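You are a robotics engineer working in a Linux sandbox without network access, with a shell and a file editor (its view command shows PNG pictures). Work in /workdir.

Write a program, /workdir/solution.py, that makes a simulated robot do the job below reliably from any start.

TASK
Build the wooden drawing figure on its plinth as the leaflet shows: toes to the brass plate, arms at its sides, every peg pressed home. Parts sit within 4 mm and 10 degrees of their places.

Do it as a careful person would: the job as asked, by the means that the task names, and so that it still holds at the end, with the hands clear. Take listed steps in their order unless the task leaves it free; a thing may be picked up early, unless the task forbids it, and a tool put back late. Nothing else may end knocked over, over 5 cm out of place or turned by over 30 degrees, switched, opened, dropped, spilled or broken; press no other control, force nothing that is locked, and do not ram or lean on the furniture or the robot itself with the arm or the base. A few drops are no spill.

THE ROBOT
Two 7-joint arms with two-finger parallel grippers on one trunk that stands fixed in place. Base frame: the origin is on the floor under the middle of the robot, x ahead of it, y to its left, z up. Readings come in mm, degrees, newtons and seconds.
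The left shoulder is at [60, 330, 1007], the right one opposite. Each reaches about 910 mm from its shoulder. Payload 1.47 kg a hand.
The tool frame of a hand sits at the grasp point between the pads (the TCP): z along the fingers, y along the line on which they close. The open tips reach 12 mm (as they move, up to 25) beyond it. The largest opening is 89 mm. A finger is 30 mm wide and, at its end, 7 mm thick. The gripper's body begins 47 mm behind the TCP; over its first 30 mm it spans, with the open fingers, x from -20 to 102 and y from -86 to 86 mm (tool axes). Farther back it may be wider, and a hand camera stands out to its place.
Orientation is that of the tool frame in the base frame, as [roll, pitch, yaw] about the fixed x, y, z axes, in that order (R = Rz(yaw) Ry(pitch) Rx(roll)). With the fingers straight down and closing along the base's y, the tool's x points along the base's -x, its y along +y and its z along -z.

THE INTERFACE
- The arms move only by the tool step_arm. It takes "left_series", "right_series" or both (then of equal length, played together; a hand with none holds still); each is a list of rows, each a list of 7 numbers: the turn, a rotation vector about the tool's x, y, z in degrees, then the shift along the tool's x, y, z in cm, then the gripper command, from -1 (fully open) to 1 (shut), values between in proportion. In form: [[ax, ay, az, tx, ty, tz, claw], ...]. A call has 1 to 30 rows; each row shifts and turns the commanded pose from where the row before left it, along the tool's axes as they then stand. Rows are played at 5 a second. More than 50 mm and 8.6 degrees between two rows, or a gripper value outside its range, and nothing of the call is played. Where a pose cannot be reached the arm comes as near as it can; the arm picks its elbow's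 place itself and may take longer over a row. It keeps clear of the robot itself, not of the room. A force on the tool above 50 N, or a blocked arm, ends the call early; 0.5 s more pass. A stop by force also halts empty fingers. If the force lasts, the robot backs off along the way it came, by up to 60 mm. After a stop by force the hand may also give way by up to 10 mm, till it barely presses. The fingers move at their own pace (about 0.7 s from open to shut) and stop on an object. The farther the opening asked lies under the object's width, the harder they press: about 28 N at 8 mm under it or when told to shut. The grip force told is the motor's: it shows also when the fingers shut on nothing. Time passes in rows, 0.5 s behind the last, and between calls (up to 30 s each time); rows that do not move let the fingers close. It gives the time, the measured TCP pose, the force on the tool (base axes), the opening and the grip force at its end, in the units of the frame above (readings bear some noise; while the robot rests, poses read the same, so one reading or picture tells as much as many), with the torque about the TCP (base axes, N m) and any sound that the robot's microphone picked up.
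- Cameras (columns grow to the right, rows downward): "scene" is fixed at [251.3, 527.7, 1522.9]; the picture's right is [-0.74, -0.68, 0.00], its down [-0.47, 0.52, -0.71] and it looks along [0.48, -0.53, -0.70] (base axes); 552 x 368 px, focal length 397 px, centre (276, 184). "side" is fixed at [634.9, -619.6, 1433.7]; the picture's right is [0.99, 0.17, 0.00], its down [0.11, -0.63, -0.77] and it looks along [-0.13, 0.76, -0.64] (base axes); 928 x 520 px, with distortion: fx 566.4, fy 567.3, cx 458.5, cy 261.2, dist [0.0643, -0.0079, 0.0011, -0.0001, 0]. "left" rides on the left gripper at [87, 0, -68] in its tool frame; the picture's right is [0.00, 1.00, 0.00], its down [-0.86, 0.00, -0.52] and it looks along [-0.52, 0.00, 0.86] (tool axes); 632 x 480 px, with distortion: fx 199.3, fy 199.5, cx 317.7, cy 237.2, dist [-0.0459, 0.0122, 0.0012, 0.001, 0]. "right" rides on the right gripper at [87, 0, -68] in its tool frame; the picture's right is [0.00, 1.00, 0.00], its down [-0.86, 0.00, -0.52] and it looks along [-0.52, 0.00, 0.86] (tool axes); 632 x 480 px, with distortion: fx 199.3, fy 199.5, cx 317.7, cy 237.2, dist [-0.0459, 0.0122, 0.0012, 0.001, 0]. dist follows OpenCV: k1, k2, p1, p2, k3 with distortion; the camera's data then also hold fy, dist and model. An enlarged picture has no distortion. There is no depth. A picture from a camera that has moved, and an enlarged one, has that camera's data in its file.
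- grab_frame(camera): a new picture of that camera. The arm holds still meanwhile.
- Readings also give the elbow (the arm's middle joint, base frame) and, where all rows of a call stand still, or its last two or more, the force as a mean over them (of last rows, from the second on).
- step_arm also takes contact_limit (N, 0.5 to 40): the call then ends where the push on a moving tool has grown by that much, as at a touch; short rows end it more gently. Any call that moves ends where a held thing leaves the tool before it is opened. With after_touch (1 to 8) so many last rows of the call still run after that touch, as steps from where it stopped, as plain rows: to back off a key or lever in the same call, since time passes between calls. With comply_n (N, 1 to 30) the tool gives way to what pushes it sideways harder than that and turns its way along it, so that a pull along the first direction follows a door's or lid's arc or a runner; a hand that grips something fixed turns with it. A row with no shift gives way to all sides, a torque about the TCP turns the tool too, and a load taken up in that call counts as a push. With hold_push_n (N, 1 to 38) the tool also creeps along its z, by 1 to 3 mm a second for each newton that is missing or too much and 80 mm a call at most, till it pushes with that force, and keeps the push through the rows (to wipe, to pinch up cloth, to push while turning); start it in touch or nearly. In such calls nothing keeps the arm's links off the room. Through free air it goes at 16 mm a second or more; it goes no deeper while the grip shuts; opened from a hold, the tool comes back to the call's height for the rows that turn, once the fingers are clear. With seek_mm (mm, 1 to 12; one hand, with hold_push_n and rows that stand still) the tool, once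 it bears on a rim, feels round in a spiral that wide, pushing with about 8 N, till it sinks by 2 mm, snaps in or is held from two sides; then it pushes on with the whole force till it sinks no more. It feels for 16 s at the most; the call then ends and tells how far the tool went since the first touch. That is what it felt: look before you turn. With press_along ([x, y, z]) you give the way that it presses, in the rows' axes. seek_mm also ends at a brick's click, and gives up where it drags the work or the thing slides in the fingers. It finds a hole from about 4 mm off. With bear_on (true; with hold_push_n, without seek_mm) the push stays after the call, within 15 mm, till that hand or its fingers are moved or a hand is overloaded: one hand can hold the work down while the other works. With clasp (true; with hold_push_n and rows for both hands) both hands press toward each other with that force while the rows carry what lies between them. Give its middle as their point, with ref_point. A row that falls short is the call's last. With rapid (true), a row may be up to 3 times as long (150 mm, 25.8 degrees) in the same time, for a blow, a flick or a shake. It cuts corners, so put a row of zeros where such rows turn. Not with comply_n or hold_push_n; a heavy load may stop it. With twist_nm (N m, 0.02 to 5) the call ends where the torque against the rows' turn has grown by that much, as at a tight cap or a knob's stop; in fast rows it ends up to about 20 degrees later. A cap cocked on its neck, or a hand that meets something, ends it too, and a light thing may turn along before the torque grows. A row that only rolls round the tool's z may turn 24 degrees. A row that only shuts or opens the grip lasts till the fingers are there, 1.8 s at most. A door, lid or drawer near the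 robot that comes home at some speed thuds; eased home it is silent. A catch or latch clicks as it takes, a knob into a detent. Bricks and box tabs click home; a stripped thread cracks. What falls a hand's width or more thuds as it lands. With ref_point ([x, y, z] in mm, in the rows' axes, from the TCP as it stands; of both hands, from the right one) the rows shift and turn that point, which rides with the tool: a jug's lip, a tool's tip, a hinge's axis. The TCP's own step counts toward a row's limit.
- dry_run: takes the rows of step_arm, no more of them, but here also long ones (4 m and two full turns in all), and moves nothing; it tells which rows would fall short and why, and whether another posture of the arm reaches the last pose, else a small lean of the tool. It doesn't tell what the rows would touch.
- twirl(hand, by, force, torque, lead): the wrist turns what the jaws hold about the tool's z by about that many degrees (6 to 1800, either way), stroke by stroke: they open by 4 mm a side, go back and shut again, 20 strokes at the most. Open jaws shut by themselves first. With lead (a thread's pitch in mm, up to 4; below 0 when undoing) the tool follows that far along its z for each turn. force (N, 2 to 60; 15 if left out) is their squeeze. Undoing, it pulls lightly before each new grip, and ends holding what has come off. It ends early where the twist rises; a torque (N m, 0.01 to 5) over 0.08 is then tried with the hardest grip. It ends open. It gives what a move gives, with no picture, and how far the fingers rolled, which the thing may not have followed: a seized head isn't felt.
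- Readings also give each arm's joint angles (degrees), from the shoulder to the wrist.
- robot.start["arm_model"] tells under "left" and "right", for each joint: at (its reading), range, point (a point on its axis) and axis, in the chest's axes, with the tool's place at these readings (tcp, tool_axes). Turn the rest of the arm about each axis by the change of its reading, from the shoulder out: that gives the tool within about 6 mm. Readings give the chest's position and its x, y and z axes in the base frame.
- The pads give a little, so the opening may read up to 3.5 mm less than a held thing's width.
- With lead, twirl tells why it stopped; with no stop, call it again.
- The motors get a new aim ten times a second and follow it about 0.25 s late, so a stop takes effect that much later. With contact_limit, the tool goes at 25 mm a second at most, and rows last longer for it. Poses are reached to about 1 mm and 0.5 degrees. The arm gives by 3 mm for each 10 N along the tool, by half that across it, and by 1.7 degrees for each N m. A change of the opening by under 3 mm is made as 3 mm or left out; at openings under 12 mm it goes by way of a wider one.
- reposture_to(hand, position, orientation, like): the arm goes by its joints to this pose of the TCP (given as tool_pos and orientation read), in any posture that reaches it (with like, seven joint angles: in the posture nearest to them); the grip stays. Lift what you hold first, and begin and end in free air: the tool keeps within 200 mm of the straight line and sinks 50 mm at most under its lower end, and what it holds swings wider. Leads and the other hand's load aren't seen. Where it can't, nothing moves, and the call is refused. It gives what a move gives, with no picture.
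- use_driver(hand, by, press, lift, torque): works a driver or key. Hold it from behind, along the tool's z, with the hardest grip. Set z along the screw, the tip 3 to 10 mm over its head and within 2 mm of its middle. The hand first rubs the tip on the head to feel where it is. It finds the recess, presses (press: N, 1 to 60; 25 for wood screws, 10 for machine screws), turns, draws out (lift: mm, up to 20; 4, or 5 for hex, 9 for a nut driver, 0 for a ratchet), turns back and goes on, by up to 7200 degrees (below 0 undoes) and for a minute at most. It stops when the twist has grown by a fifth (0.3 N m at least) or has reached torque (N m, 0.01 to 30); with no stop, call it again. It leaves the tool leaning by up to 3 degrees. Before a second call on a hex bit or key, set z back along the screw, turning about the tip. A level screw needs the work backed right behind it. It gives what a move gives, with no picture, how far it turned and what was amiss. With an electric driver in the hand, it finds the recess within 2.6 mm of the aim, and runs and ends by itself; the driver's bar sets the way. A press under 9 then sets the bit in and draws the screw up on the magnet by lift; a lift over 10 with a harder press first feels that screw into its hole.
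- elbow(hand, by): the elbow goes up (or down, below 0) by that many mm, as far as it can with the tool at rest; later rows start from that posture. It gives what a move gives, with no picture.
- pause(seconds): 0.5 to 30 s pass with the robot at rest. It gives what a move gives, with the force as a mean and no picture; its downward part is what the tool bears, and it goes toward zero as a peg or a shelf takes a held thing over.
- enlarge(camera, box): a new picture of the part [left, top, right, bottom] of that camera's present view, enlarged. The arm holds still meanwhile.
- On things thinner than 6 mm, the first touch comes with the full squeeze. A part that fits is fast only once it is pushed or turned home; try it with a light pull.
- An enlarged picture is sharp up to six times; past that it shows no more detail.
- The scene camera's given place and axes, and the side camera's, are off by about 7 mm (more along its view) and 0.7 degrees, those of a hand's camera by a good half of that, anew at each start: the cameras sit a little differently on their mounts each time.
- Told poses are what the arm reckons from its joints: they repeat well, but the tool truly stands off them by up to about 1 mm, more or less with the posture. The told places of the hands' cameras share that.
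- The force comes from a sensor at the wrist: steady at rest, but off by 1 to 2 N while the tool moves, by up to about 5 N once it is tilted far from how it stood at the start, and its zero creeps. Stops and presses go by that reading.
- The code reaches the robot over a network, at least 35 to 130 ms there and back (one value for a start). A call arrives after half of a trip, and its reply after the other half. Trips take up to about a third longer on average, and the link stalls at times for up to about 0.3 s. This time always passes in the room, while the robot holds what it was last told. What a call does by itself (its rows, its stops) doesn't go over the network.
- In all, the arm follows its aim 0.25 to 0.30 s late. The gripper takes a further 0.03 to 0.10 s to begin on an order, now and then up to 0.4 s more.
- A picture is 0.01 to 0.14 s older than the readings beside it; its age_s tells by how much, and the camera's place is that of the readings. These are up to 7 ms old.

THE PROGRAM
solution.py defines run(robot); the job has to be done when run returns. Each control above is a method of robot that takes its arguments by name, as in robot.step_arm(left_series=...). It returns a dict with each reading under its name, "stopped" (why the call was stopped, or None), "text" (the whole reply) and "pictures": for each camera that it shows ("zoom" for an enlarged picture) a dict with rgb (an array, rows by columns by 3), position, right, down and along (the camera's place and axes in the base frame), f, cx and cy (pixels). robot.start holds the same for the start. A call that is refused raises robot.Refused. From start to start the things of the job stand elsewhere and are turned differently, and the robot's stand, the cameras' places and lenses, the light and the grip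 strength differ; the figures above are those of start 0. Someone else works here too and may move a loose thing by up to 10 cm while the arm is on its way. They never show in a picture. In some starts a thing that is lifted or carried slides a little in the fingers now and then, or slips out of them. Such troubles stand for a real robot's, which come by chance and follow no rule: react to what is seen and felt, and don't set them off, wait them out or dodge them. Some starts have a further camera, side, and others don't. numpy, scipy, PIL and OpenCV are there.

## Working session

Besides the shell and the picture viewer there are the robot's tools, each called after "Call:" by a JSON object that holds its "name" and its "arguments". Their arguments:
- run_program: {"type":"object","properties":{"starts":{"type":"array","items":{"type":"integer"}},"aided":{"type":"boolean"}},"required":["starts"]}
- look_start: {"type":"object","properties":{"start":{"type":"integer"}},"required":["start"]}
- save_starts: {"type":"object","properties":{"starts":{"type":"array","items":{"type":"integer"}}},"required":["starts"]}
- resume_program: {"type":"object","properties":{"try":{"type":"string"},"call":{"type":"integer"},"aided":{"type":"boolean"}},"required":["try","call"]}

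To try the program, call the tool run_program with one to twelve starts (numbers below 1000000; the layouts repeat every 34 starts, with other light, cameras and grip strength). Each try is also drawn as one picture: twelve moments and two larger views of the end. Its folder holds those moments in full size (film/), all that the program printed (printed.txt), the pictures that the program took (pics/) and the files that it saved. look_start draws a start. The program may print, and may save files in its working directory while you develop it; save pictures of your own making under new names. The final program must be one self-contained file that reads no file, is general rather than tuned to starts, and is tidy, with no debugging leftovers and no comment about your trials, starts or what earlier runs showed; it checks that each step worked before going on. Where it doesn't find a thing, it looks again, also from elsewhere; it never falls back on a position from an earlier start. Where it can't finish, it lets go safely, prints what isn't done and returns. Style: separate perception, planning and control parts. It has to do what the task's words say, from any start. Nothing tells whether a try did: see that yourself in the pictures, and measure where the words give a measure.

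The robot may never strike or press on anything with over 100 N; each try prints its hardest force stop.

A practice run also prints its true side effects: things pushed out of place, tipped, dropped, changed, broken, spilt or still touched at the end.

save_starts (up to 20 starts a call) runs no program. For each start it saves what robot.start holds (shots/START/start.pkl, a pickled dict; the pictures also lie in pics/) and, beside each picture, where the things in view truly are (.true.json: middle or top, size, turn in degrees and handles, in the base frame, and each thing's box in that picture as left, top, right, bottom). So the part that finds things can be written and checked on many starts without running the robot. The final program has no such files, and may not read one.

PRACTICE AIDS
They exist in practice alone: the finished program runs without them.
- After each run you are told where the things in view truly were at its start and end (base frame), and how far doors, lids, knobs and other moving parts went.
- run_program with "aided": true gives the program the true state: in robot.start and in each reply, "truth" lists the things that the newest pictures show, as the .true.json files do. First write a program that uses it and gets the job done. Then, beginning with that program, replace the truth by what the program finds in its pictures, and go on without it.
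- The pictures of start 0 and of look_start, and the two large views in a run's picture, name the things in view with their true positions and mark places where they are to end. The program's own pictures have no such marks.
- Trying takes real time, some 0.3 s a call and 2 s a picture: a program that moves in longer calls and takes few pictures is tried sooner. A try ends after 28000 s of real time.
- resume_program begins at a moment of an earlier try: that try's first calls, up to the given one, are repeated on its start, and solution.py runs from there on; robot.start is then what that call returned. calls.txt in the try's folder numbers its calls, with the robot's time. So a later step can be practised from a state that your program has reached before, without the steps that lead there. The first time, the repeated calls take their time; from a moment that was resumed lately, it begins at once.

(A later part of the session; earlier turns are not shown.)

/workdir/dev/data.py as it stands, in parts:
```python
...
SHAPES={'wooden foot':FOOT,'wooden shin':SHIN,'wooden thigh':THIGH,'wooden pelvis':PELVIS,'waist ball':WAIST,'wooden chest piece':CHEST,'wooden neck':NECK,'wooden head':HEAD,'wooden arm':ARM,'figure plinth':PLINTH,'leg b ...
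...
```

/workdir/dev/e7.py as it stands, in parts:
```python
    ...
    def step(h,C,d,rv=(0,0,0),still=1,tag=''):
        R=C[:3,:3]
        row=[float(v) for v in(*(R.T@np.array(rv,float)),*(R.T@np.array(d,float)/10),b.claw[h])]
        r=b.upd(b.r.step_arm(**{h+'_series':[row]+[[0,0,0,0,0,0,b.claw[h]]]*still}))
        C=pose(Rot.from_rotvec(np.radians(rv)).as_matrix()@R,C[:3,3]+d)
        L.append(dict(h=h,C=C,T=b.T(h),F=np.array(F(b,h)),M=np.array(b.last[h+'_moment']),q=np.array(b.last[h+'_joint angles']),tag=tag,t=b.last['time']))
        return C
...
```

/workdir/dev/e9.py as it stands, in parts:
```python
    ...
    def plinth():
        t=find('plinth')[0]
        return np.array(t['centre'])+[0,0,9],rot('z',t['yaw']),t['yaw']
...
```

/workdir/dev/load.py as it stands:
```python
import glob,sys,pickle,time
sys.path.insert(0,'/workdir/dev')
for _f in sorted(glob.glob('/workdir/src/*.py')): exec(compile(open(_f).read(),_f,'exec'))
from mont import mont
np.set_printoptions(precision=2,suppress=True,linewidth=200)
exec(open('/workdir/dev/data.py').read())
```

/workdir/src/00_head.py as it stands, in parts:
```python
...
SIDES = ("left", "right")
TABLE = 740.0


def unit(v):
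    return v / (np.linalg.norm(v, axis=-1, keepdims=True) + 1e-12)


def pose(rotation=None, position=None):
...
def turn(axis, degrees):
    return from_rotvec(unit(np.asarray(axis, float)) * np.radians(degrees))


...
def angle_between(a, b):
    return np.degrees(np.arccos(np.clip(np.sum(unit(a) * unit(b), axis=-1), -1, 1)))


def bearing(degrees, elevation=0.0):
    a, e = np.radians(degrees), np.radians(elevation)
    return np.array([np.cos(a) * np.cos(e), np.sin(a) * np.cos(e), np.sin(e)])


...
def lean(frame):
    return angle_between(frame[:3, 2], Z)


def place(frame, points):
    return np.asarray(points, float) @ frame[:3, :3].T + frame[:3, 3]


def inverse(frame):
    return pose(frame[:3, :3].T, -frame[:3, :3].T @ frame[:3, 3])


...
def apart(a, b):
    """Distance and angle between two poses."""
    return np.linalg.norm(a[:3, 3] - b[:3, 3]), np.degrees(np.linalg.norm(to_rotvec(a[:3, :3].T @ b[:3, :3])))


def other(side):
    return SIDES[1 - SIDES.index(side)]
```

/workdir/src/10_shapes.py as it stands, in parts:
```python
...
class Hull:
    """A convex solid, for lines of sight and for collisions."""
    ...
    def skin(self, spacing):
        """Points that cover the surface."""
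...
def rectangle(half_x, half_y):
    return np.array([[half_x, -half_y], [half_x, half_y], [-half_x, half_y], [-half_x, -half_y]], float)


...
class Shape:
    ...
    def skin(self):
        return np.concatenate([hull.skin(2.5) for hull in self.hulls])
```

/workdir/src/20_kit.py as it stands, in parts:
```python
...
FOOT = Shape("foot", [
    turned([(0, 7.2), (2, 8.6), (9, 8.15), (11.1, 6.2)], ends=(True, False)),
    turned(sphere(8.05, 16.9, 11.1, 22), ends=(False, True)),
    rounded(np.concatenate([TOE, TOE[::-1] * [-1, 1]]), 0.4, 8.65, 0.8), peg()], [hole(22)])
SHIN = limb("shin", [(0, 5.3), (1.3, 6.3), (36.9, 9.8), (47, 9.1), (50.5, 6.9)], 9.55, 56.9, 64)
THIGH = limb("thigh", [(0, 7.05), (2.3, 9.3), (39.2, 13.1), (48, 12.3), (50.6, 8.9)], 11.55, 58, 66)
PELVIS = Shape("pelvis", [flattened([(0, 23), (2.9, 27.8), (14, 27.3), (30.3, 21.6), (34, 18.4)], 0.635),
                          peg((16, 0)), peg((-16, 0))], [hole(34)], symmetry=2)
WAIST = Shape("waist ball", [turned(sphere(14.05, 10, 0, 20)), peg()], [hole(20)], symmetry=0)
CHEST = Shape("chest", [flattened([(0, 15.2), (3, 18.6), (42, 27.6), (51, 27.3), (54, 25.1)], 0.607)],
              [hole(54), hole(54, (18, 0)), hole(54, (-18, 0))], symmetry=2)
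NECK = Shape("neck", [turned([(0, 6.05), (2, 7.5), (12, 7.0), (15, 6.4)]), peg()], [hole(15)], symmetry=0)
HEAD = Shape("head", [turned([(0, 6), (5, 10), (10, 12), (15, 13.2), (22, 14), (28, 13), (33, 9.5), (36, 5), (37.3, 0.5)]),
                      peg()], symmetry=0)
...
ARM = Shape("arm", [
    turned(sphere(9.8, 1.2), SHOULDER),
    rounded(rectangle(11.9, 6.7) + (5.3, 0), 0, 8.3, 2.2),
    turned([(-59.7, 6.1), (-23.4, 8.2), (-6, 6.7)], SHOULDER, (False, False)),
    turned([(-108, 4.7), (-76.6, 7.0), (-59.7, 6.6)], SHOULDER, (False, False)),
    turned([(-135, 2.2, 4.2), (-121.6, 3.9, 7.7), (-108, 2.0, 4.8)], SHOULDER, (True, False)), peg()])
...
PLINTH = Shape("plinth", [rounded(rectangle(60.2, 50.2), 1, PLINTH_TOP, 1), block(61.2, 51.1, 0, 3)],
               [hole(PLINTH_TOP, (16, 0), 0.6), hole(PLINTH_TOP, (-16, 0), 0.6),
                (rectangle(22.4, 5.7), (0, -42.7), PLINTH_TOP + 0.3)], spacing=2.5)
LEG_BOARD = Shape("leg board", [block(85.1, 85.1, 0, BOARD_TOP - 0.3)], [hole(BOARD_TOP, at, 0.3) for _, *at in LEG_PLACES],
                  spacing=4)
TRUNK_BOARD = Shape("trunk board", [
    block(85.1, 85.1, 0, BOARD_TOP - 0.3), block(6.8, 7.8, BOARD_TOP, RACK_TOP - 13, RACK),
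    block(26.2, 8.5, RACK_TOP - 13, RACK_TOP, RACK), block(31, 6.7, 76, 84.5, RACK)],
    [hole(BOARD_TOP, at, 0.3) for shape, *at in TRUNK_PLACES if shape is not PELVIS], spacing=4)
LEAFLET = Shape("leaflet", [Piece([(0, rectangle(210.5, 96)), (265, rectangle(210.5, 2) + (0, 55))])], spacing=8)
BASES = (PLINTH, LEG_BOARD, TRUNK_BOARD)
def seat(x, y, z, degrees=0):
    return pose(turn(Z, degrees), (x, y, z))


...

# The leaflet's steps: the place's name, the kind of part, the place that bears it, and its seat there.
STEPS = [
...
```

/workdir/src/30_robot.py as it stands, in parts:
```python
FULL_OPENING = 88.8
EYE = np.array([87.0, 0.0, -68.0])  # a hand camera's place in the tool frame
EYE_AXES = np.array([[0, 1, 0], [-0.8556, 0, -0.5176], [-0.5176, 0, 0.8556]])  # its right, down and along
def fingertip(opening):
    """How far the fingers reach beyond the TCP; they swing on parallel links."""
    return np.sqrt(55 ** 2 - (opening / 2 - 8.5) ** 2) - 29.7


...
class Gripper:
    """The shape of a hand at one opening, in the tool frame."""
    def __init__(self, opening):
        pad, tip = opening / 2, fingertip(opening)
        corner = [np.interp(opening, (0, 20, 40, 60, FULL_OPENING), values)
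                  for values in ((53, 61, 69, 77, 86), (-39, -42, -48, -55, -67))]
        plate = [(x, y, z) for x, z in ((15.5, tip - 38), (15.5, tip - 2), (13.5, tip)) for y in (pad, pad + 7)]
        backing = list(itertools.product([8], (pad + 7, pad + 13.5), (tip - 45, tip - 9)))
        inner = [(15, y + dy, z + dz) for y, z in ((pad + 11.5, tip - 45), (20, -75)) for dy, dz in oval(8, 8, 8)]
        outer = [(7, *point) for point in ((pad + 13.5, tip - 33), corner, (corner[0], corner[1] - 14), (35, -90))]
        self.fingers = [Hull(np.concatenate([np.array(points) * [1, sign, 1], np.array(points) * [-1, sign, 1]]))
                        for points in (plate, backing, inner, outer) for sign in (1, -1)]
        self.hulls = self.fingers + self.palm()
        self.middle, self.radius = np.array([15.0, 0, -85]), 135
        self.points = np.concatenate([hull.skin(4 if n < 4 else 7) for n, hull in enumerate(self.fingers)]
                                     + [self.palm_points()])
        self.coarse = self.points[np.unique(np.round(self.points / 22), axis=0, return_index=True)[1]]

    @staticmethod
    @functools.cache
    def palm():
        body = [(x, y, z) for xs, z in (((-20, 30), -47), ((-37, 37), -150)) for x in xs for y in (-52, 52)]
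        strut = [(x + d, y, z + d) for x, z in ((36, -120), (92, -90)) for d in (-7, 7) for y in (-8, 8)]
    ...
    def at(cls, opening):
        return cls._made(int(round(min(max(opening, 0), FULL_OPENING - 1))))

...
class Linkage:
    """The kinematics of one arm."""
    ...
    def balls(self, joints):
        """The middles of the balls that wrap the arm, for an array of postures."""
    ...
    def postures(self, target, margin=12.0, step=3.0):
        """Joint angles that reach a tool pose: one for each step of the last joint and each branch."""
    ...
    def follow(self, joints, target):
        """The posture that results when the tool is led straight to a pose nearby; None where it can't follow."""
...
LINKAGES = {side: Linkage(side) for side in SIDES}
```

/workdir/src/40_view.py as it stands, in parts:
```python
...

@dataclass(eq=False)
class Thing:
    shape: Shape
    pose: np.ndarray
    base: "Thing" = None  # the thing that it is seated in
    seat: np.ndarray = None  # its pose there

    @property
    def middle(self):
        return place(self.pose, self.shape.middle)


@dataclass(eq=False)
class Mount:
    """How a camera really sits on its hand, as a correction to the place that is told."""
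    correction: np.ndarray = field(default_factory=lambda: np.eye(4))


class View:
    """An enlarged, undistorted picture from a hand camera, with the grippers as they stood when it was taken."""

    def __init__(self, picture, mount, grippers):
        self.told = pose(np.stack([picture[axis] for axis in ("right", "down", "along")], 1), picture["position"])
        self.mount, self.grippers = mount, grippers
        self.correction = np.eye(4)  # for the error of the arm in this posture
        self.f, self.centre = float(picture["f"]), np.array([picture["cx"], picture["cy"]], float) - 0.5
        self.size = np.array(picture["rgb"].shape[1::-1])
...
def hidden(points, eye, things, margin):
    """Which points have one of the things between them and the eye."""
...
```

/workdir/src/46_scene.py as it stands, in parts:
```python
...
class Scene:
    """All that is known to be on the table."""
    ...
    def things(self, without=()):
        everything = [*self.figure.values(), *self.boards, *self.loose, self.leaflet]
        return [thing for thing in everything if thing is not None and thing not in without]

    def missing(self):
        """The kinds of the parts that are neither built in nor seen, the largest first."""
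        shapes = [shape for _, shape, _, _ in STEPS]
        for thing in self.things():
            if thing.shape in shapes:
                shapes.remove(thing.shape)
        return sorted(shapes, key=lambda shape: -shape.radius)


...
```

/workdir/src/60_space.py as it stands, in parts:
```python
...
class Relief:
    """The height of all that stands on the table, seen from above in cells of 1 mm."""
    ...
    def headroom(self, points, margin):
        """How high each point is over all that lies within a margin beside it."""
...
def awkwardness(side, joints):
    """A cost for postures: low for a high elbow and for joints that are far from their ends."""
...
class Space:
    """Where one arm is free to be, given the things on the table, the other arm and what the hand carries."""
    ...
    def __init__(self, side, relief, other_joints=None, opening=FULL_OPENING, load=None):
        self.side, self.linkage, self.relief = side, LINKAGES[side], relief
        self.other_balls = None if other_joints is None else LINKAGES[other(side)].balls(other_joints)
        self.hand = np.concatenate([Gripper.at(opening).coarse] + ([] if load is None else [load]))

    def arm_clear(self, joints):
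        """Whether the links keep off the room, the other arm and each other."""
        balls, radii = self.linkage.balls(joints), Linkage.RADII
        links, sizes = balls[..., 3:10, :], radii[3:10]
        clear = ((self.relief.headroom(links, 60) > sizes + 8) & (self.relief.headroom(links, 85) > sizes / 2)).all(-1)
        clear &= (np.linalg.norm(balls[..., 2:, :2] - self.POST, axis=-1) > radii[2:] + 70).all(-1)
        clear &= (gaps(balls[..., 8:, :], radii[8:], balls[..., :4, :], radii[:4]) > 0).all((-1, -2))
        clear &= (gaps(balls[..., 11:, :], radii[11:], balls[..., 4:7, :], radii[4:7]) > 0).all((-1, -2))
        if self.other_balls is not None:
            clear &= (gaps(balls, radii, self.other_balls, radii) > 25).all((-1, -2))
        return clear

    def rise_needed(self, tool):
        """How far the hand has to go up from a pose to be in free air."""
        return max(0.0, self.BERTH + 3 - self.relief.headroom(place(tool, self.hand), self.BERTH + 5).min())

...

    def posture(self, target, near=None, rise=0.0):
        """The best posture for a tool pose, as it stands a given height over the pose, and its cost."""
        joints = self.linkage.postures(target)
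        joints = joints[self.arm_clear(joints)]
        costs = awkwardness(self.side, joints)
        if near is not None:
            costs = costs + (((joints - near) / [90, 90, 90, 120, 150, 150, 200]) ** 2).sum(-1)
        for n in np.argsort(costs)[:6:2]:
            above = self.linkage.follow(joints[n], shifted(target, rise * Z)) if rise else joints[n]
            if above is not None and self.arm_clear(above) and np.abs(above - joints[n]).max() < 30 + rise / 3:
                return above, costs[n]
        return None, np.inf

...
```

```bash
cd /workdir; python3 - <<'E'
import re
p='src/20_kit.py';s=open(p).read()
i=s.index("# The leaflet's steps")
s=s[:i]+'''
@dataclass(eq=False)
class Step:
    """One place of the figure."""
    name: str
    shape: Shape
    seat: np.ndarray  # the part's pose on the plinth
    bearers: tuple  # the places that it is pressed into


# In the order of the leaflet.
STEPS = [
    Step("left foot", FOOT, seat(16, 0, 18), ("plinth",)),
    Step("right foot", FOOT, seat(-16, 0, 18), ("plinth",)),
    Step("left shin", SHIN, seat(16, 0, 40), ("left foot",)),
    Step("right shin", SHIN, seat(-16, 0, 40), ("right foot",)),
    Step("left thigh", THIGH, seat(16, 0, 104), ("left shin",)),
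    Step("right thigh", THIGH, seat(-16, 0, 104), ("right shin",)),
    Step("pelvis", PELVIS, seat(0, 0, 170), ("left thigh", "right thigh")),
    Step("waist ball", WAIST, seat(0, 0, 204), ("pelvis",)),
    Step("chest", CHEST, seat(0, 0, 224), ("waist ball",)),
    Step("neck", NECK, seat(0, 0, 278), ("chest",)),
    Step("left arm", ARM, seat(18, 0, 278), ("chest",)),
    Step("right arm", ARM, seat(-18, 0, 278, 180), ("chest",)),
    Step("head", HEAD, seat(0, 0, 293), ("neck",))]
'''
open(p,'w').write(s)
p='src/46_scene.py';s=open(p).read()
s=s.replace("shapes = [shape for _, shape, _, _ in STEPS]","shapes = [step.shape for step in STEPS]")
s=s.replace('''    def missing(self):''','''    def target(self, step):
        """Where the part of a step belongs: upright, facing as the plinth does, over the holes of its bearers."""
        bearers = [self.figure[name] for name in step.bearers]
        frames = [bearer.pose if bearer is self.plinth else bearer.pose @ inverse(bearer.seat) for bearer in bearers]
        return pose((self.plinth.pose @ step.seat)[:3, :3], np.mean([place(frame, step.seat[:3, 3]) for frame in frames], 0))

    def missing(self):''')
open(p,'w').write(s)
p='src/00_head.py';s=open(p).read()
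s=s.replace("TABLE = 740.0\n","TABLE = 740.0\nDOWN = np.diag([1.0, -1, -1])  # the tool with its fingers down and its camera away from the robot\n")
open(p,'w').write(s)
p='src/60_space.py';s=open(p).read()
s=s.replace('''        self.hand = np.concatenate([Gripper.at(opening).coarse] + ([] if load is None else [load]))
''','''        self.hand = np.concatenate([Gripper.at(opening).coarse] + ([] if load is None else [load]))
        self.gap = 25  # kept to the other arm
''').replace("self.other_balls, radii) > 25)","self.other_balls, radii) > self.gap)")
s=s.replace('''    def posture(self, target, near=None, rise=0.0):''','''    def effort(self, target):
        """The cost of the best posture for a tool pose; infinite where there is none."""
        joints = self.linkage.postures(target, step=7.0)
        return awkwardness(self.side, joints[self.arm_clear(joints)]).min(initial=np.inf) if len(joints) else np.inf

    def posture(self, target, near=None, rise=0.0):''')
open(p,'w').write(s)
E
cat > src/70_grips.py <<'E'


@dataclass(eq=False)
class Grip:
    """A way to hold a part."""
    tool: np.ndarray  # the tool's pose in the part's frame
    width: float
    cost: float = 0.0


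@dataclass(eq=False)
class Stance:
    """One hand with a grip on a part in a given pose."""
    side: str
    grip: Grip
    frame: np.ndarray  # the part's pose
    opening: float  # with which the fingers come and go
    cost: float

    @property
    def tool(self):
        return self.frame @ self.grip.tool


# Where the parts can be pinched: the middle between the pads, the line of closing, the width, a cost.
PINCHES = {
    FOOT: [((0, -2, 6), X, 17.5, 0), ((0, 0, 16.9), X, 16.1, 0.8), ((0, -16, 4.5), X, 18, 1), ((0, -19, 4.5), Z, 8.3, 0),
           ((0, -10.9, 4.5), Y, 39, 2), ((0, 0, 16.9), Y, 16.1, 1.5)],
    SHIN: [((0, 0, 37), Y, 19.6, 0), ((0, 0, 57), Y, 19.1, 0.8), ((0, 0, 28), Z, 72, 2)],
    THIGH: [((0, 0, 39), Y, 26.2, 0), ((0, 0, 58), Y, 23.1, 1.2), ((0, 0, 29), Z, 74, 2)],
    PELVIS: [((0, 0, 9), Y, 35.2, 0), ((0, 0, 9), X, 55.4, 4), ((0, 0, 17), Z, 34, 2)],
    WAIST: [((0, 0, 10), Y, 28.1, 0), ((0, 0, 6), Z, 28, 2), ((0, 0, -4), Y, 6, 3)],
    CHEST: [((0, 0, 44), Y, 33.5, 0), ((0, 0, 44), X, 55.2, 5), ((0, 0, 27), Z, 54, 0)],
    NECK: [((0, 0, 7), Y, 14.8, 0), ((0, 0, 3.5), Z, 23, 2), ((0, 0, -4), Y, 6, 2)],
    HEAD: [((0, 0, 21), Y, 28, 0), ((0, 0, 14.6), Z, 45.3, 4), ((0, 0, -4), Y, 6, 3)],
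    ARM: [((20, 0, 1.2), Y, 19.6, 0), ((20, 0, -23.4), Y, 16.4, 1), ((20, 0, -23.4), X, 16.4, 3), ((20, 0, -76), Y, 14, 3),
          ((20, 0, -76), X, 14, 4)]}
OFFSETS = {0: 0, 5: 0.25, -5: 0.25, 10: 1.2, -10: 1.2}  # of a pinch from the middle of the pads, with costs
DEPTHS = {4: 2.2, 5.5: 1.1, 7.5: 0.4, 11: 0, 16: 0}  # of a pinch behind the fingertips, with costs


@functools.cache
def grips_of(shape):
    """The grips on a shape, in families of one orientation."""
    families = []
    for centre, axis, width, cost in PINCHES[shape]:
        signs = (1, -1) if shape.symmetry == 1 or axis is Z else (1,)
        angles = (0,) if axis is Z and not shape.symmetry else range(0, 360, 15)
        for sign, angle in itertools.product(signs, angles):
            along = turn(axis, angle) @ np.roll(axis, 1)
            rotation = np.stack([np.cross(sign * axis, along), sign * axis, along], 1)
            points = (shape.skin - centre) @ rotation
            wide = points[np.abs(points[:, 1]) > width / 2 + 0.8]
            families.append([
                Grip(pose(rotation, centre + rotation @ (offset, 0, depth - fingertip(width))), width,
                     cost + OFFSETS[offset] + DEPTHS[depth])
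                for offset, depth in itertools.product(OFFSETS, DEPTHS)
                if points[:, 2].min() > depth - 64 and not ((np.abs(wide[:, 0] - offset) < 17) & (wide[:, 2] < depth + 1)).any()])
    return [family for family in families if family]


def pokes(point):
    """The ways to set the shut fingertips on a point from above, in families of one."""
    corners = np.c_[rectangle(13.5, 7), np.full(4, fingertip(0))]
    families = []
    for tilt, azimuth, roll in itertools.product((0, 15, 30, 45, 60), range(0, 360, 15), range(0, 360, 90)):
        rotation = turn(Z, azimuth) @ turn(Y, tilt) @ DOWN @ turn(Z, roll)
        heights = corners @ rotation[2]
        tip = corners[heights < heights.min() + 0.5].mean(0)
        families.append([Grip(pose(rotation, point - rotation @ tip), 0, tilt / 30)])
    return families


def spins(shape):
    """The turns about its axis after which a shape is the same."""
    return [pose(turn(Z, angle)) for angle in np.arange(0, 360, 360 / (shape.symmetry or 24))]


class Site:
    """The room for a hand at one part. The hand comes from straight above and leaves that way."""

    TAKING, LEAVING = {16: 0, 7: 0.8}, {5: 0}  # by how much the fingers may be opened beyond the part, with costs
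    MARGINS = {3.5: 0, 1.5: 1}  # kept beside the hand, with costs

    def __init__(self, shape, frame, others):
        self.shape, self.frame = shape, frame
        self.bare, self.full = Relief(others), Relief(others + [Thing(shape, frame)])
        self.spaces = {side: Space(side, self.full) for side in SIDES}

    def frames(self):
        """The part's like poses; among those of a round part is one with its y level."""
        frame = self.frame
        if not self.shape.symmetry and lean(frame) > 5:
            frame = frame @ pose(turn(Z, np.degrees(np.arctan2(frame[2, 1], frame[2, 0]))))
        return [frame @ spin for spin in spins(self.shape)]

    def _crowding(self, relief, opening, rotation, origins, leeway):
        """A cost for each place of the tool, by how near the hand comes to anything."""
        points = Gripper.at(opening).points @ rotation.T
        points = points[relief.headroom(points + origins.mean(0), 22) < 18]
        costs = np.full(len(origins), np.inf)
        for margin, cost in self.MARGINS.items():
            room = relief.headroom(origins[:, None] + points, max(margin - leeway, 0)).min(1, initial=np.inf) + leeway
            costs = np.minimum(costs, cost + np.interp(room, (0.8, 3), (1.2, 0), left=np.inf))
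        return costs

    def stances(self, families, gaps, sides=SIDES, frames=None, leeway=0.0):
        """For each hand and each grip that has room and can be reached, the best stance."""
        best = {}
        for frame, family in itertools.product(frames or self.frames(), families):
            rotation, width = frame[:3, :3] @ family[0].tool[:3, :3], family[0].width
            origins = place(frame, [grip.tool[:3, 3] for grip in family])
            if rotation[2, 2] > 0.3 or (Gripper.at(width).coarse @ rotation[2]).min() + origins[:, 2].max() < TABLE - leeway:
                continue
            shut = self._crowding(self.bare, width, rotation, origins, leeway)
            if np.isinf(shut).all():
                continue
            openings = np.minimum(width + np.array(list(gaps)), FULL_OPENING)
            opened = np.array([cost + self._crowding(self.full, opening, rotation, origins, leeway)
                               for opening, cost in zip(openings, gaps.values())])
            costs = np.maximum(shut, opened.min(0))
            for side in sides if np.isfinite(costs).any() else ():
                effort = 0.5 * self.spaces[side].effort(pose(rotation, origins[np.argmin(costs)]))
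                for grip, cost, opening in zip(family, costs + effort, openings[opened.argmin(0)]):
                    if cost < (best[side, grip].cost if (side, grip) in best else np.inf):
                        best[side, grip] = Stance(side, grip, frame, opening, cost)
        return best

    def workable(self, stance):
        """Whether the arm can go down to a stance and up again, with the part."""
        load = place(inverse(stance.grip.tool), self.shape.skin[::12])
        space = Space(stance.side, self.bare, None, stance.opening, load)
        rise = space.rise_needed(stance.tool) if self.shape is not ARM else 60
        return space.posture(stance.tool, None, max(rise, 30))[0] is not None


@dataclass
class Handover:
    """A part changes hands in the air."""
    giver: str
    frame: np.ndarray  # the part's pose
    grip: Grip  # the taker's
    joints: dict  # for each side, its posture there
    cost: float

    GAP = 12  # by how much the fingers are opened beyond the part
    RUN_UP = 110  # the straight way along their fingers on which the hands come and go
    DIRECTIONS = np.array([Z, -Z] + [bearing(a, e) for a in range(0, 360, 15) for e in range(-75, 76, 15)], np.float32)

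    @classmethod
    def extents(cls, grip, sign):
        """How far a hand, with its fingers open, reaches out in each of the directions or against them."""
        corners = place(grip.tool, Gripper.at(grip.width + cls.GAP).envelope)
        return (np.float32(sign * corners) @ cls.DIRECTIONS.T).max(0)

    @classmethod
    def gap(cls, giving, taking):
        """The thickness of the widest slab that fits between the two hands."""
        return -(cls.extents(giving, 1) + cls.extents(taking, -1)).min()


class Planner:
    """The way of a part to its seat: which hand takes it how, and whether it changes hands."""

    HANDOVER = 4.0  # the cost of a change of hands

    def __init__(self, scene, step):
        self.scene, self.shape = scene, step.shape
        self.goal = Site(step.shape, scene.target(step), scene.things())
        self.placings = self.goal.stances(grips_of(step.shape), Site.LEAVING)
        for stance in self.placings.values():
            stance.cost += self._pressing(stance)
        self._takers = {}

    @staticmethod
    def _pressing(stance):
        """Pegs are best pressed along the fingers."""
        return 0.8 * (angle_between(stance.tool[:3, 2], -Z) / 90) ** 2

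    def _takings(self, giver, giving):
        """The grips with which the other hand can take the part over and place it, and their costs."""
        if giver not in self._takers:
            placings = [stance for (side, _), stance in self.placings.items() if side != giver]
            grips = [Grip(spin @ stance.grip.tool, stance.grip.width, stance.grip.cost + stance.cost + self.HANDOVER)
                     for stance in placings for spin in spins(self.shape)]
            extents = np.array([Handover.extents(grip, -1) for grip in grips]).reshape(-1, len(Handover.DIRECTIONS))
            self._takers[giver] = grips, extents.T.copy(), np.array([grip.cost for grip in grips])
        grips, extents, costs = self._takers[giver]
        own = Handover.extents(giving, 1)
        gaps = -(extents[own < 60] + own[own < 60, None]).min(0, initial=np.inf)
        return grips, costs + np.interp(gaps, (2, 4, 8), (2, 0.6, 0), left=np.inf)

    def _meeting(self, giver, giving, taking):
        """The best place and orientation for both hands to hold the part at once."""
        tools = {giver: giving.tool, other(giver): taking.tool}
        left, right = (tools[side][:3, 2] for side in SIDES)
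        across = unit(right - left)
        ahead = unit(left + right + 1e-3 * tools["left"][:3, 0])
        ahead = unit(ahead - across * (ahead @ across))
        axes = np.array([ahead, across, np.cross(ahead, across)])
        spaces = {side: Space(side, self.goal.bare, None, 50, place(inverse(tools[side]), self.shape.skin[::12])) for side in SIDES}
        front = min(place(board.pose, board.shape.corners)[:, 0].min() for board in self.scene.boards)
        options = []
        for x, y, z in itertools.product((50, 110), range(-240, 241, 60), (870, 930, 1000, 1080, 1140)):
            options += [((z - 870) / 90 + abs(y) / 200 + abs(yaw) / 100, (front + x, y, z), yaw) for yaw in (0, -30, 30)]
        best = None
        for cost, spot, yaw in sorted(options):
            if best is not None and cost + 2.5 > best.cost:
                break
            for pitch in range(0, 360 if left @ right < -0.7 else 121, 30):
                rotation = turn(Z, yaw) @ turn(Y, pitch) @ axes
                frame = pose(rotation, spot - rotation @ self.shape.middle)
                joints, effort = self._both_arms(spaces, {side: frame @ tools[side] for side in SIDES})
                if joints is not None and (best is None or cost + effort < best.cost):
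                    best = Handover(giver, frame, taking, joints, cost + effort)
        return best

    @staticmethod
    def _both_arms(spaces, tools):
        """Postures for the two hands at one part, from which each can draw back; and their cost."""
        backs = {side: tools[side] @ pose(None, -Handover.RUN_UP * Z) for side in SIDES}
        if any(spaces[side].rise_needed(tool) for side in SIDES for tool in (tools[side], backs[side])):
            return None, np.inf
        if any(np.isinf(spaces[side].effort(tools[side])) for side in SIDES):
            return None, np.inf
        joints, efforts = zip(*(spaces[side].posture(tools[side]) for side in SIDES))
        if any(posture is None for posture in joints):
            return None, np.inf
        between = gaps(LINKAGES["left"].balls(joints[0]), Linkage.RADII, LINKAGES["right"].balls(joints[1]), Linkage.RADII)
        between[11:, 11:] = np.inf
        drawn = (LINKAGES[side].follow(posture, backs[side]) for side, posture in zip(SIDES, joints))
        if between.min() < 15 or not all(back is not None and spaces[side].arm_clear(back) for side, back in zip(SIDES, drawn)):
            return None, np.inf
        return dict(zip(SIDES, joints)), 0.5 * sum(efforts)

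    def handover(self, giver, giving, tries=4):
        """The best change of hands from a grip, with the cost of all that follows."""
        grips, costs = self._takings(giver, giving)
        tried = []
        for n in np.argsort(costs)[:np.isfinite(costs).sum()]:
            if len(tried) < tries and all(apart(grips[n].tool, tool)[1] > 25 for tool in tried):
                tried.append(grips[n].tool)
                meeting = self._meeting(giver, giving, grips[n])
                if meeting is not None:
                    return meeting
        return None

    def pick(self, parts, shunned=()):
        """The cheapest way to take up one of several like parts so that it can reach its seat: the part and a stance."""
        options = []
        for part in parts:
            site = Site(part.shape, part.pose, self.scene.things([part]))
            for (side, grip), stance in site.stances(grips_of(self.shape), Site.TAKING).items():
                cost = stance.cost + grip.cost + sum(3 for tool in shunned if apart(tool, stance.tool)[1] < 25)
                if (side, grip) in self.placings:
                    options.append((cost + self.placings[side, grip].cost, part, site, stance, True))
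                options.append((cost + self._takings(side, grip)[1].min(initial=np.inf), part, site, stance, False))
        meetings = 0
        for cost, part, site, stance, direct in sorted(options, key=lambda option: option[0]):
            if np.isfinite(cost) and (direct or meetings < 4) and site.workable(stance):
                meetings += not direct
                if self.goal.workable(self.placings[stance.side, stance.grip]) if direct else self.handover(stance.side, stance.grip):
                    self.note = (cost, direct)
                    return part, stance
        return None, None

    def placing(self, side, grip):
        """The stance in which a hand can set the part on its seat with the grip that it really has."""
        for leeway in (0.5, 1.5):
            for stance in self.goal.stances([[grip]], Site.LEAVING, [side], leeway=leeway).values():
                return stance
        return None


def camera_pose(eye, target, up, lift=18.0):
    """The tool pose that puts its camera at an eye, with a target so many degrees over the picture's middle."""
    sight = unit(target - eye)
    right = unit(np.cross(sight, up))
    local = np.cos(np.radians(lift)) * EYE_AXES[2] - np.sin(np.radians(lift)) * EYE_AXES[1]
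    rotation = np.stack([right, sight, np.cross(right, sight)], 1) @ np.stack([Y, local, np.cross(Y, local)])
    return pose(rotation, eye - rotation @ EYE)


def viewpoint(space, now, probes, covers, elevations, other_eyes=()):
    """A posture from which the camera sees most of some points, and across the lines of sight of other eyes."""
    target, options = probes.mean(0), []
    for azimuth, elevation in itertools.product(range(0, 360, 20), elevations):
        direction = bearing(azimuth, elevation)
        cost = 8 * hidden(probes, target + 250 * direction, covers, -0.5).mean()
        cost += 5 * max((abs(direction @ unit(eye - target)) for eye in other_eyes), default=0) ** 2
        options += [(cost + distance / 90, direction, distance) for distance in (170, 220, 290, 380)]
    best, lowest = None, np.inf
    for cost, direction, distance in sorted(options, key=lambda option: option[0]):
        if cost + 1 > lowest:
            break
        for roll in range(0, 360, 60):
            tool = camera_pose(target + distance * direction, target, turn(direction, roll) @ Z)
            if space.within_reach(tool) and not space.rise_needed(tool):
                joints, effort = space.posture(tool, now)
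                if cost + 0.3 * effort < lowest:
                    best, lowest = joints, cost + 0.3 * effort
    return best
E
python3 - <<'E'
p='/workdir/src/30_robot.py';s=open(p).read()
s=s.replace('''axis=0, return_index=True)[1]]

    @staticmethod
    @functools.cache
    def palm():''','''axis=0, return_index=True)[1]]
        self.envelope = Hull(np.concatenate([hull.corners for hull in self.hulls])).corners

    @staticmethod
    @functools.cache
    def palm():''')
open(p,'w').write(s)
p='/workdir/src/60_space.py';s=open(p).read()
s=s.replace('''    def effort(self, target):
        """The cost of the best posture for a tool pose; infinite where there is none."""
        joints = self.linkage.postures(target, step=7.0)
''','''    def within_reach(self, target):
        return np.linalg.norm(place(target, -Linkage.HAND[2] * Z) - self.linkage.shoulder) < 720

    def effort(self, target):
        """The cost of the best posture for a tool pose; infinite where there is none."""
        joints = self.linkage.postures(target, step=7.0) if self.within_reach(target) else []
''')
open(p,'w').write(s)
E
cat > dev/p1.py <<'E'
exec(open('dev/load.py').read())
S=pickle.load(open('dev/scenes.pkl','rb'));BY={s.name:s for s in SHAPES.values()}
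def scene_of(L):
    T=[Thing(BY[n],p) for n,p,_ in L];f=lambda s:[t for t in T if t.shape is s]
    sc=Scene(f(PLINTH)[0],f(LEG_BOARD)+f(TRUNK_BOARD),None)
    lb=f(LEG_BOARD)[0];sc.leaflet=Thing(LEAFLET,seat(lb.pose[0,3]+220,lb.pose[1,3]-5,TABLE,-90))
    sc.loose=[t for t in T if t.shape not in BASES and t.shape is not LEAFLET];return sc
if __name__=='__main__':
  for k in list(S)[int(sys.argv[1]):int(sys.argv[2])]:
    sc=scene_of(S[k]);o=k[-13:-11]+' '
    for st in STEPS:
        t0=time.time();parts=[t for t in sc.loose if t.shape is st.shape]
        if parts:
            P=Planner(sc,st);t1=time.time();part,s=P.pick(parts)
            if part is None: o+='| %s NONE %d '%(st.shape.name[:4],len(P.placings));part=parts[0]
            else: o+='| %s%s %s%s %.0f w%.0f t%.0f (%.0fs) '%(st.shape.name[:4],'*' if lean(part.pose)>8 else '',s.side[0],'' if P.note[1] else 'H',P.note[0],s.grip.width,angle_between(s.tool[:3,2],-Z),time.time()-t0)
            sc.loose.remove(part)
        sc.figure[st.name]=Thing(st.shape,sc.plinth.pose@st.seat,sc.plinth,st.seat)
    print(o,flush=True)
E
(timeout 550 python3 dev/p1.py 0 3 > /tmp/a.txt 2>&1 &  timeout 550 python3 dev/p1.py 3 6 > /tmp/b.txt 2>&1; wait); cat /tmp/a.txt /tmp/b.txt
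```

```text
34 | foot l 3 w16 t15 (2s) | foot NONE 137 | shin l 2 w20 t30 (10s) | shin NONE 1019 | thig l 2 w26 t30 (9s) | thig* l 7 w23 t29 (2s) | pelv r 5 w35 t30 (1s) | wais* r 3 w28 t8 (4s) | ches r 2 w34 t30 (1s) | neck r 6 w15 t15 (3s) | arm r 2 w20 t60 (2s) | arm r 3 w20 t45 (1s) | head r 1 w28 t30 (4s) 
35 | foot l 3 w16 t15 (1s) | foot l 4 w16 t1 (1s) | shin* l 4 w19 t10 (6s) | shin* l 9 w19 t28 (4s) | thig l 2 w26 t30 (10s) | thig* l 4 w26 t55 (6s) | pelv r 4 w35 t30 (2s) | wais* r 3 w28 t6 (4s) | ches* r 10 w55 t11 (1s) | neck r 4 w15 t0 (3s) | arm r 3 w20 t29 (1s) | arm r 2 w20 t60 (1s) | head r 1 w28 t15 (5s) 
36 | foot l 3 w16 t15 (1s) | foot* rH 18 w39 t57 (1s) | shin l 2 w20 t30 (10s) | shin NONE 1052 | thig l 1 w26 t30 (9s) | thig NONE 854 | pelv r 4 w35 t30 (1s) | wais r 2 w28 t1 (4s) | ches* r 12 w55 t12 (1s) | neck r 4 w15 t0 (4s) | arm r 2 w20 t0 (2s) | arm r 3 w20 t15 (1s) | head r 1 w28 t15 (5s) 
37 | foot l 3 w16 t1 (2s) | foot NONE 109 | shin NONE 1160 | shin NONE 1075 | thig l 1 w26 t15 (11s) | thig l 1 w26 t15 (7s) | pelv l 4 w35 t30 (1s) | wais l 2 w28 t1 (3s) | ches r 2 w34 t29 (2s) | neck l 4 w15 t1 (4s) | arm l 3 w20 t16 (2s) | arm r 2 w20 t45 (1s) | head r 1 w28 t30 (4s) 
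38 | foot l 3 w16 t15 (2s) | foot NONE 161 | shin l 2 w20 t15 (11s) | shin NONE 1075 | thig l 2 w26 t30 (11s) | thig NONE 899 | pelv r 4 w35 t30 (1s) | wais* r 4 w28 t7 (3s) | ches NONE 1500 | neck r 4 w15 t0 (3s) | arm r 2 w20 t30 (2s) | arm r 3 w20 t30 (1s) | head r 1 w28 t15 (5s) 
39 | foot NONE 396 | foot NONE 89 | shin l 2 w20 t30 (10s) | shin NONE 853 | thig l 1 w26 t30 (11s) | thig l 2 w26 t15 (6s) | pelv l 5 w35 t30 (1s) | wais* l 5 w28 t5 (3s) | ches* l 9 w55 t12 (1s) | neck NONE 50 | arm r 2 w20 t60 (1s) | arm r 3 w20 t45 (1s) | head r 1 w28 t30 (4s) 
```

```bash
cd /workdir; cat > dev/p2.py <<'E'
__name__='x';exec(open('dev/p1.py').read())
ims=[]
for k in list(S)[int(sys.argv[1]):int(sys.argv[2])]:
    sc=scene_of(S[k]);r=Relief(sc.things());h=np.clip((r.heights[200:650,250:1150]-740)/70,0,1)**.6*255
    im=cv2.applyColorMap(h.astype(np.uint8),cv2.COLORMAP_VIRIDIS)[::-1,::-1,::-1].copy();cv2.putText(im,k[-13:-11],(5,20),0,.8,(255,255,255),2);ims.append(im)
    o=k[-13:-11]
    for t in sc.loose:
        if lean(t.pose)>8:
            site=Site(t.shape,t.pose,sc.things([t]));st=site.stances(grips_of(t.shape),Site.TAKING)
            import collections
            o+=' | %s %s %s'%(t.shape.name[:4],t.middle[:2].round(),dict(collections.Counter((s[0],int(g.width)) for s,g in st)))
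    print(o.replace("'",""))
cv2.imwrite('/tmp/r.png',np.vstack([np.hstack(ims[i:i+2]) for i in range(0,len(ims),2)])[...,::-1])
E
python3 dev/p2.py 0 6
```

```text
Traceback (most recent call last):
  File "/workdir/dev/p2.py", line 1, in <module>
    __name__='x';exec(open('dev/p1.py').read())
                 ~~~~^^^^^^^^^^^^^^^^^^^^^^^^^^
  File "<string>", line 1, in <module>
  File "<string>", line 3, in <module>
  File "/workdir/src/40_view.py", line 7, in <module>
    @dataclass(eq=False)
     ~~~~~~~~~^^^^^^^^^^
AttributeError: 'NoneType' object has no attribute '__dict__'. Did you mean: '__dir__'?
```

View /tmp/r.png

```text
The path /tmp/r.png does not exist. Please provide a valid path.
```

```bash
cd /workdir; sed -i 's/base: "Thing" = None/base: object = None/' src/40_view.py; python3 dev/p2.py 0 6
```

```text
34 | wais [601. -31.] {(l, 28): 73, (r, 28): 73} | thig [679. 283.] {(l, 23): 35, (l, 74): 30} | foot [553.  82.] {} | shin [518. 261.] {(l, 72): 8}
35 | ches [ 701. -330.] {(r, 55): 56, (r, 54): 66} | shin [600. 231.] {(l, 19): 4} | thig [692. 243.] {(l, 26): 100, (l, 23): 52, (l, 74): 12} | wais [545. -88.] {(l, 28): 54, (r, 28): 58} | shin [539. 252.] {(l, 19): 170, (r, 19): 38}
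36 | thig [525. 280.] {} | shin [611. 288.] {} | ches [ 691. -299.] {(r, 55): 10, (r, 54): 30} | foot [480.  89.] {(l, 39): 11, (r, 39): 9}
37 | shin [510. 357.] {} | shin [521. 193.] {} | foot [696. 380.] {(l, 39): 10}
38 | ches [ 656. -366.] {(r, 54): 110} | thig [619. 239.] {(l, 74): 6} | wais [ 452. -202.] {(l, 28): 159, (r, 28): 174} | foot [458. 213.] {(l, 39): 22, (r, 39): 22, (l, 16): 2, (r, 16): 2} | shin [459.  70.] {(l, 72): 4, (r, 72): 4}
39 | ches [ 646. -160.] {(l, 55): 36, (r, 55): 36} | shin [514. 341.] {} | foot [599. 375.] {} | wais [523.   9.] {(l, 28): 119, (r, 28): 119} | foot [555. 167.] {(l, 8): 4, (r, 8): 4} | neck [544. 160.] {}
```

View /tmp/r.png

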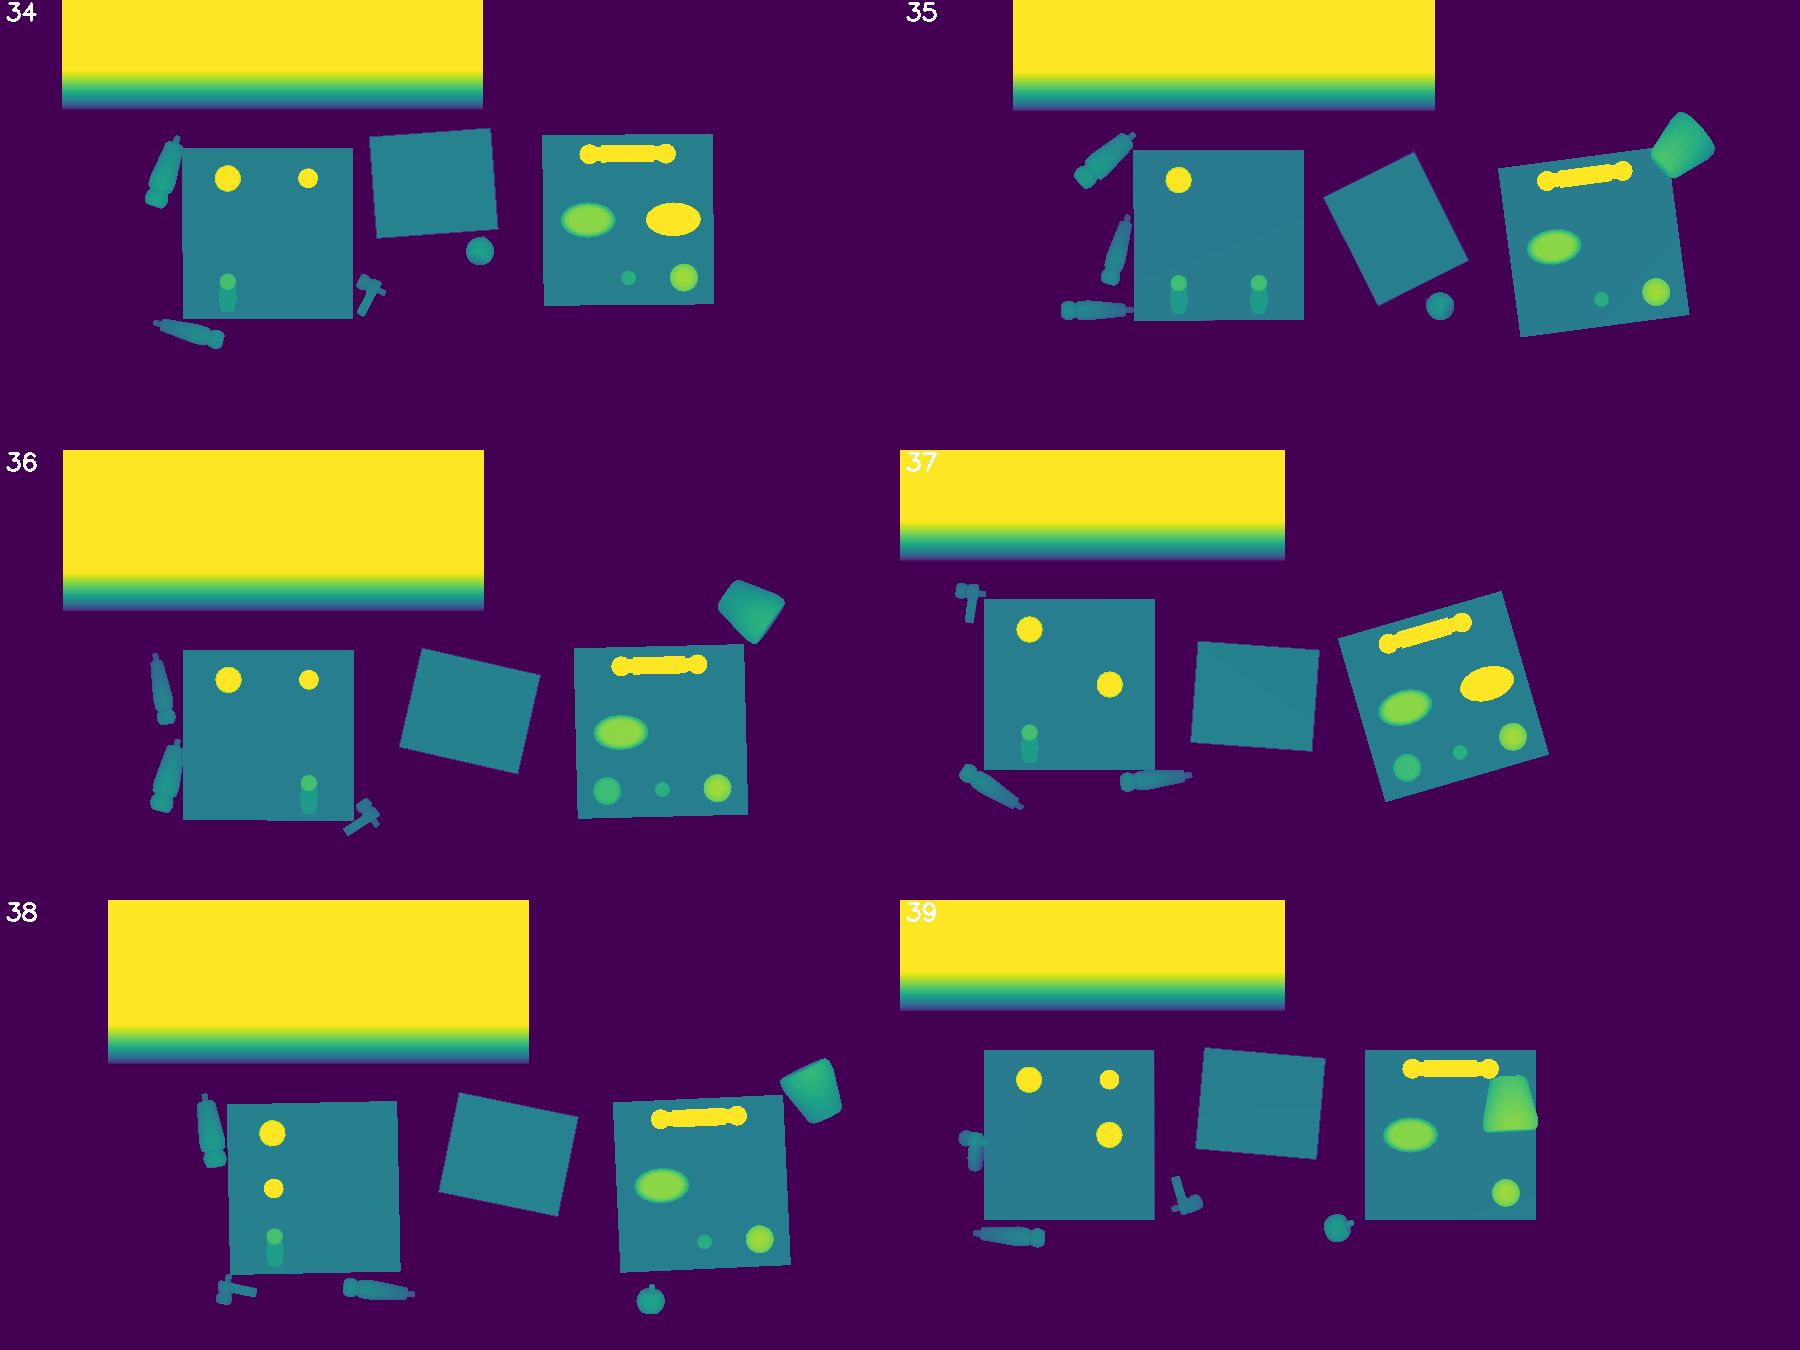

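```bash
cd /workdir; cat > dev/p3.py <<'E'
__name__='x';exec(open('dev/p1.py').read())
for k,name,n in ((0,'right shin',0),(4,'chest',0),(4,'right foot',0),(3,'right foot',0),(5,'left foot',0)):
    sc=scene_of(S[list(S)[k]]);st=[s for s in STEPS if s.name==name][0]
    for s in STEPS[:STEPS.index(st)]:
        sc.figure[s.name]=Thing(s.shape,sc.plinth.pose@s.seat,sc.plinth,s.seat)
        c=sorted([t for t in sc.loose if t.shape is s.shape],key=lambda t:lean(t.pose));sc.loose.remove(c[0])
    P=Planner(sc,st)
    for t in [t for t in sc.loose if t.shape is st.shape]:
        site=Site(t.shape,t.pose,sc.things([t]));ss=site.stances(grips_of(t.shape),Site.TAKING)
        print(name,'placings',[sum(s==side for s,g in P.placings) for side in SIDES],'picks',len(ss))
        R=[]
        for (side,g),s in ss.items():
            grips,c=P._takings(side,g);R.append((c.min(initial=np.inf),side,g,max([Handover.gap(g,x) for x in grips[::7]],default=-99)))
        R.sort(key=lambda r:r[0])
        print('  finite',sum(np.isfinite(r[0]) for r in R),'best gap',max([r[3] for r in R],default=0))
        for r in R[:2]:
            if np.isfinite(r[0]):
                t0=time.time();h=P.handover(r[1],r[2]);print('  ',r[0],r[1],h and (h.cost,h.frame[:3,3]),time.time()-t0)
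E
python3 dev/p3.py
```

```text
right shin placings [549, 470] picks 8
  finite 0 best gap -3.4907281
chest placings [750, 750] picks 110
  finite 0 best gap -2.8592455
right foot placings [79, 82] picks 48
  finite 0 best gap -1.8442283
right foot placings [63, 46] picks 10
  finite 0 best gap -6.863703
left foot placings [225, 171] picks 0
  finite 0 best gap 0
left foot placings [225, 171] picks 8
  finite 0 best gap -13.484612
```

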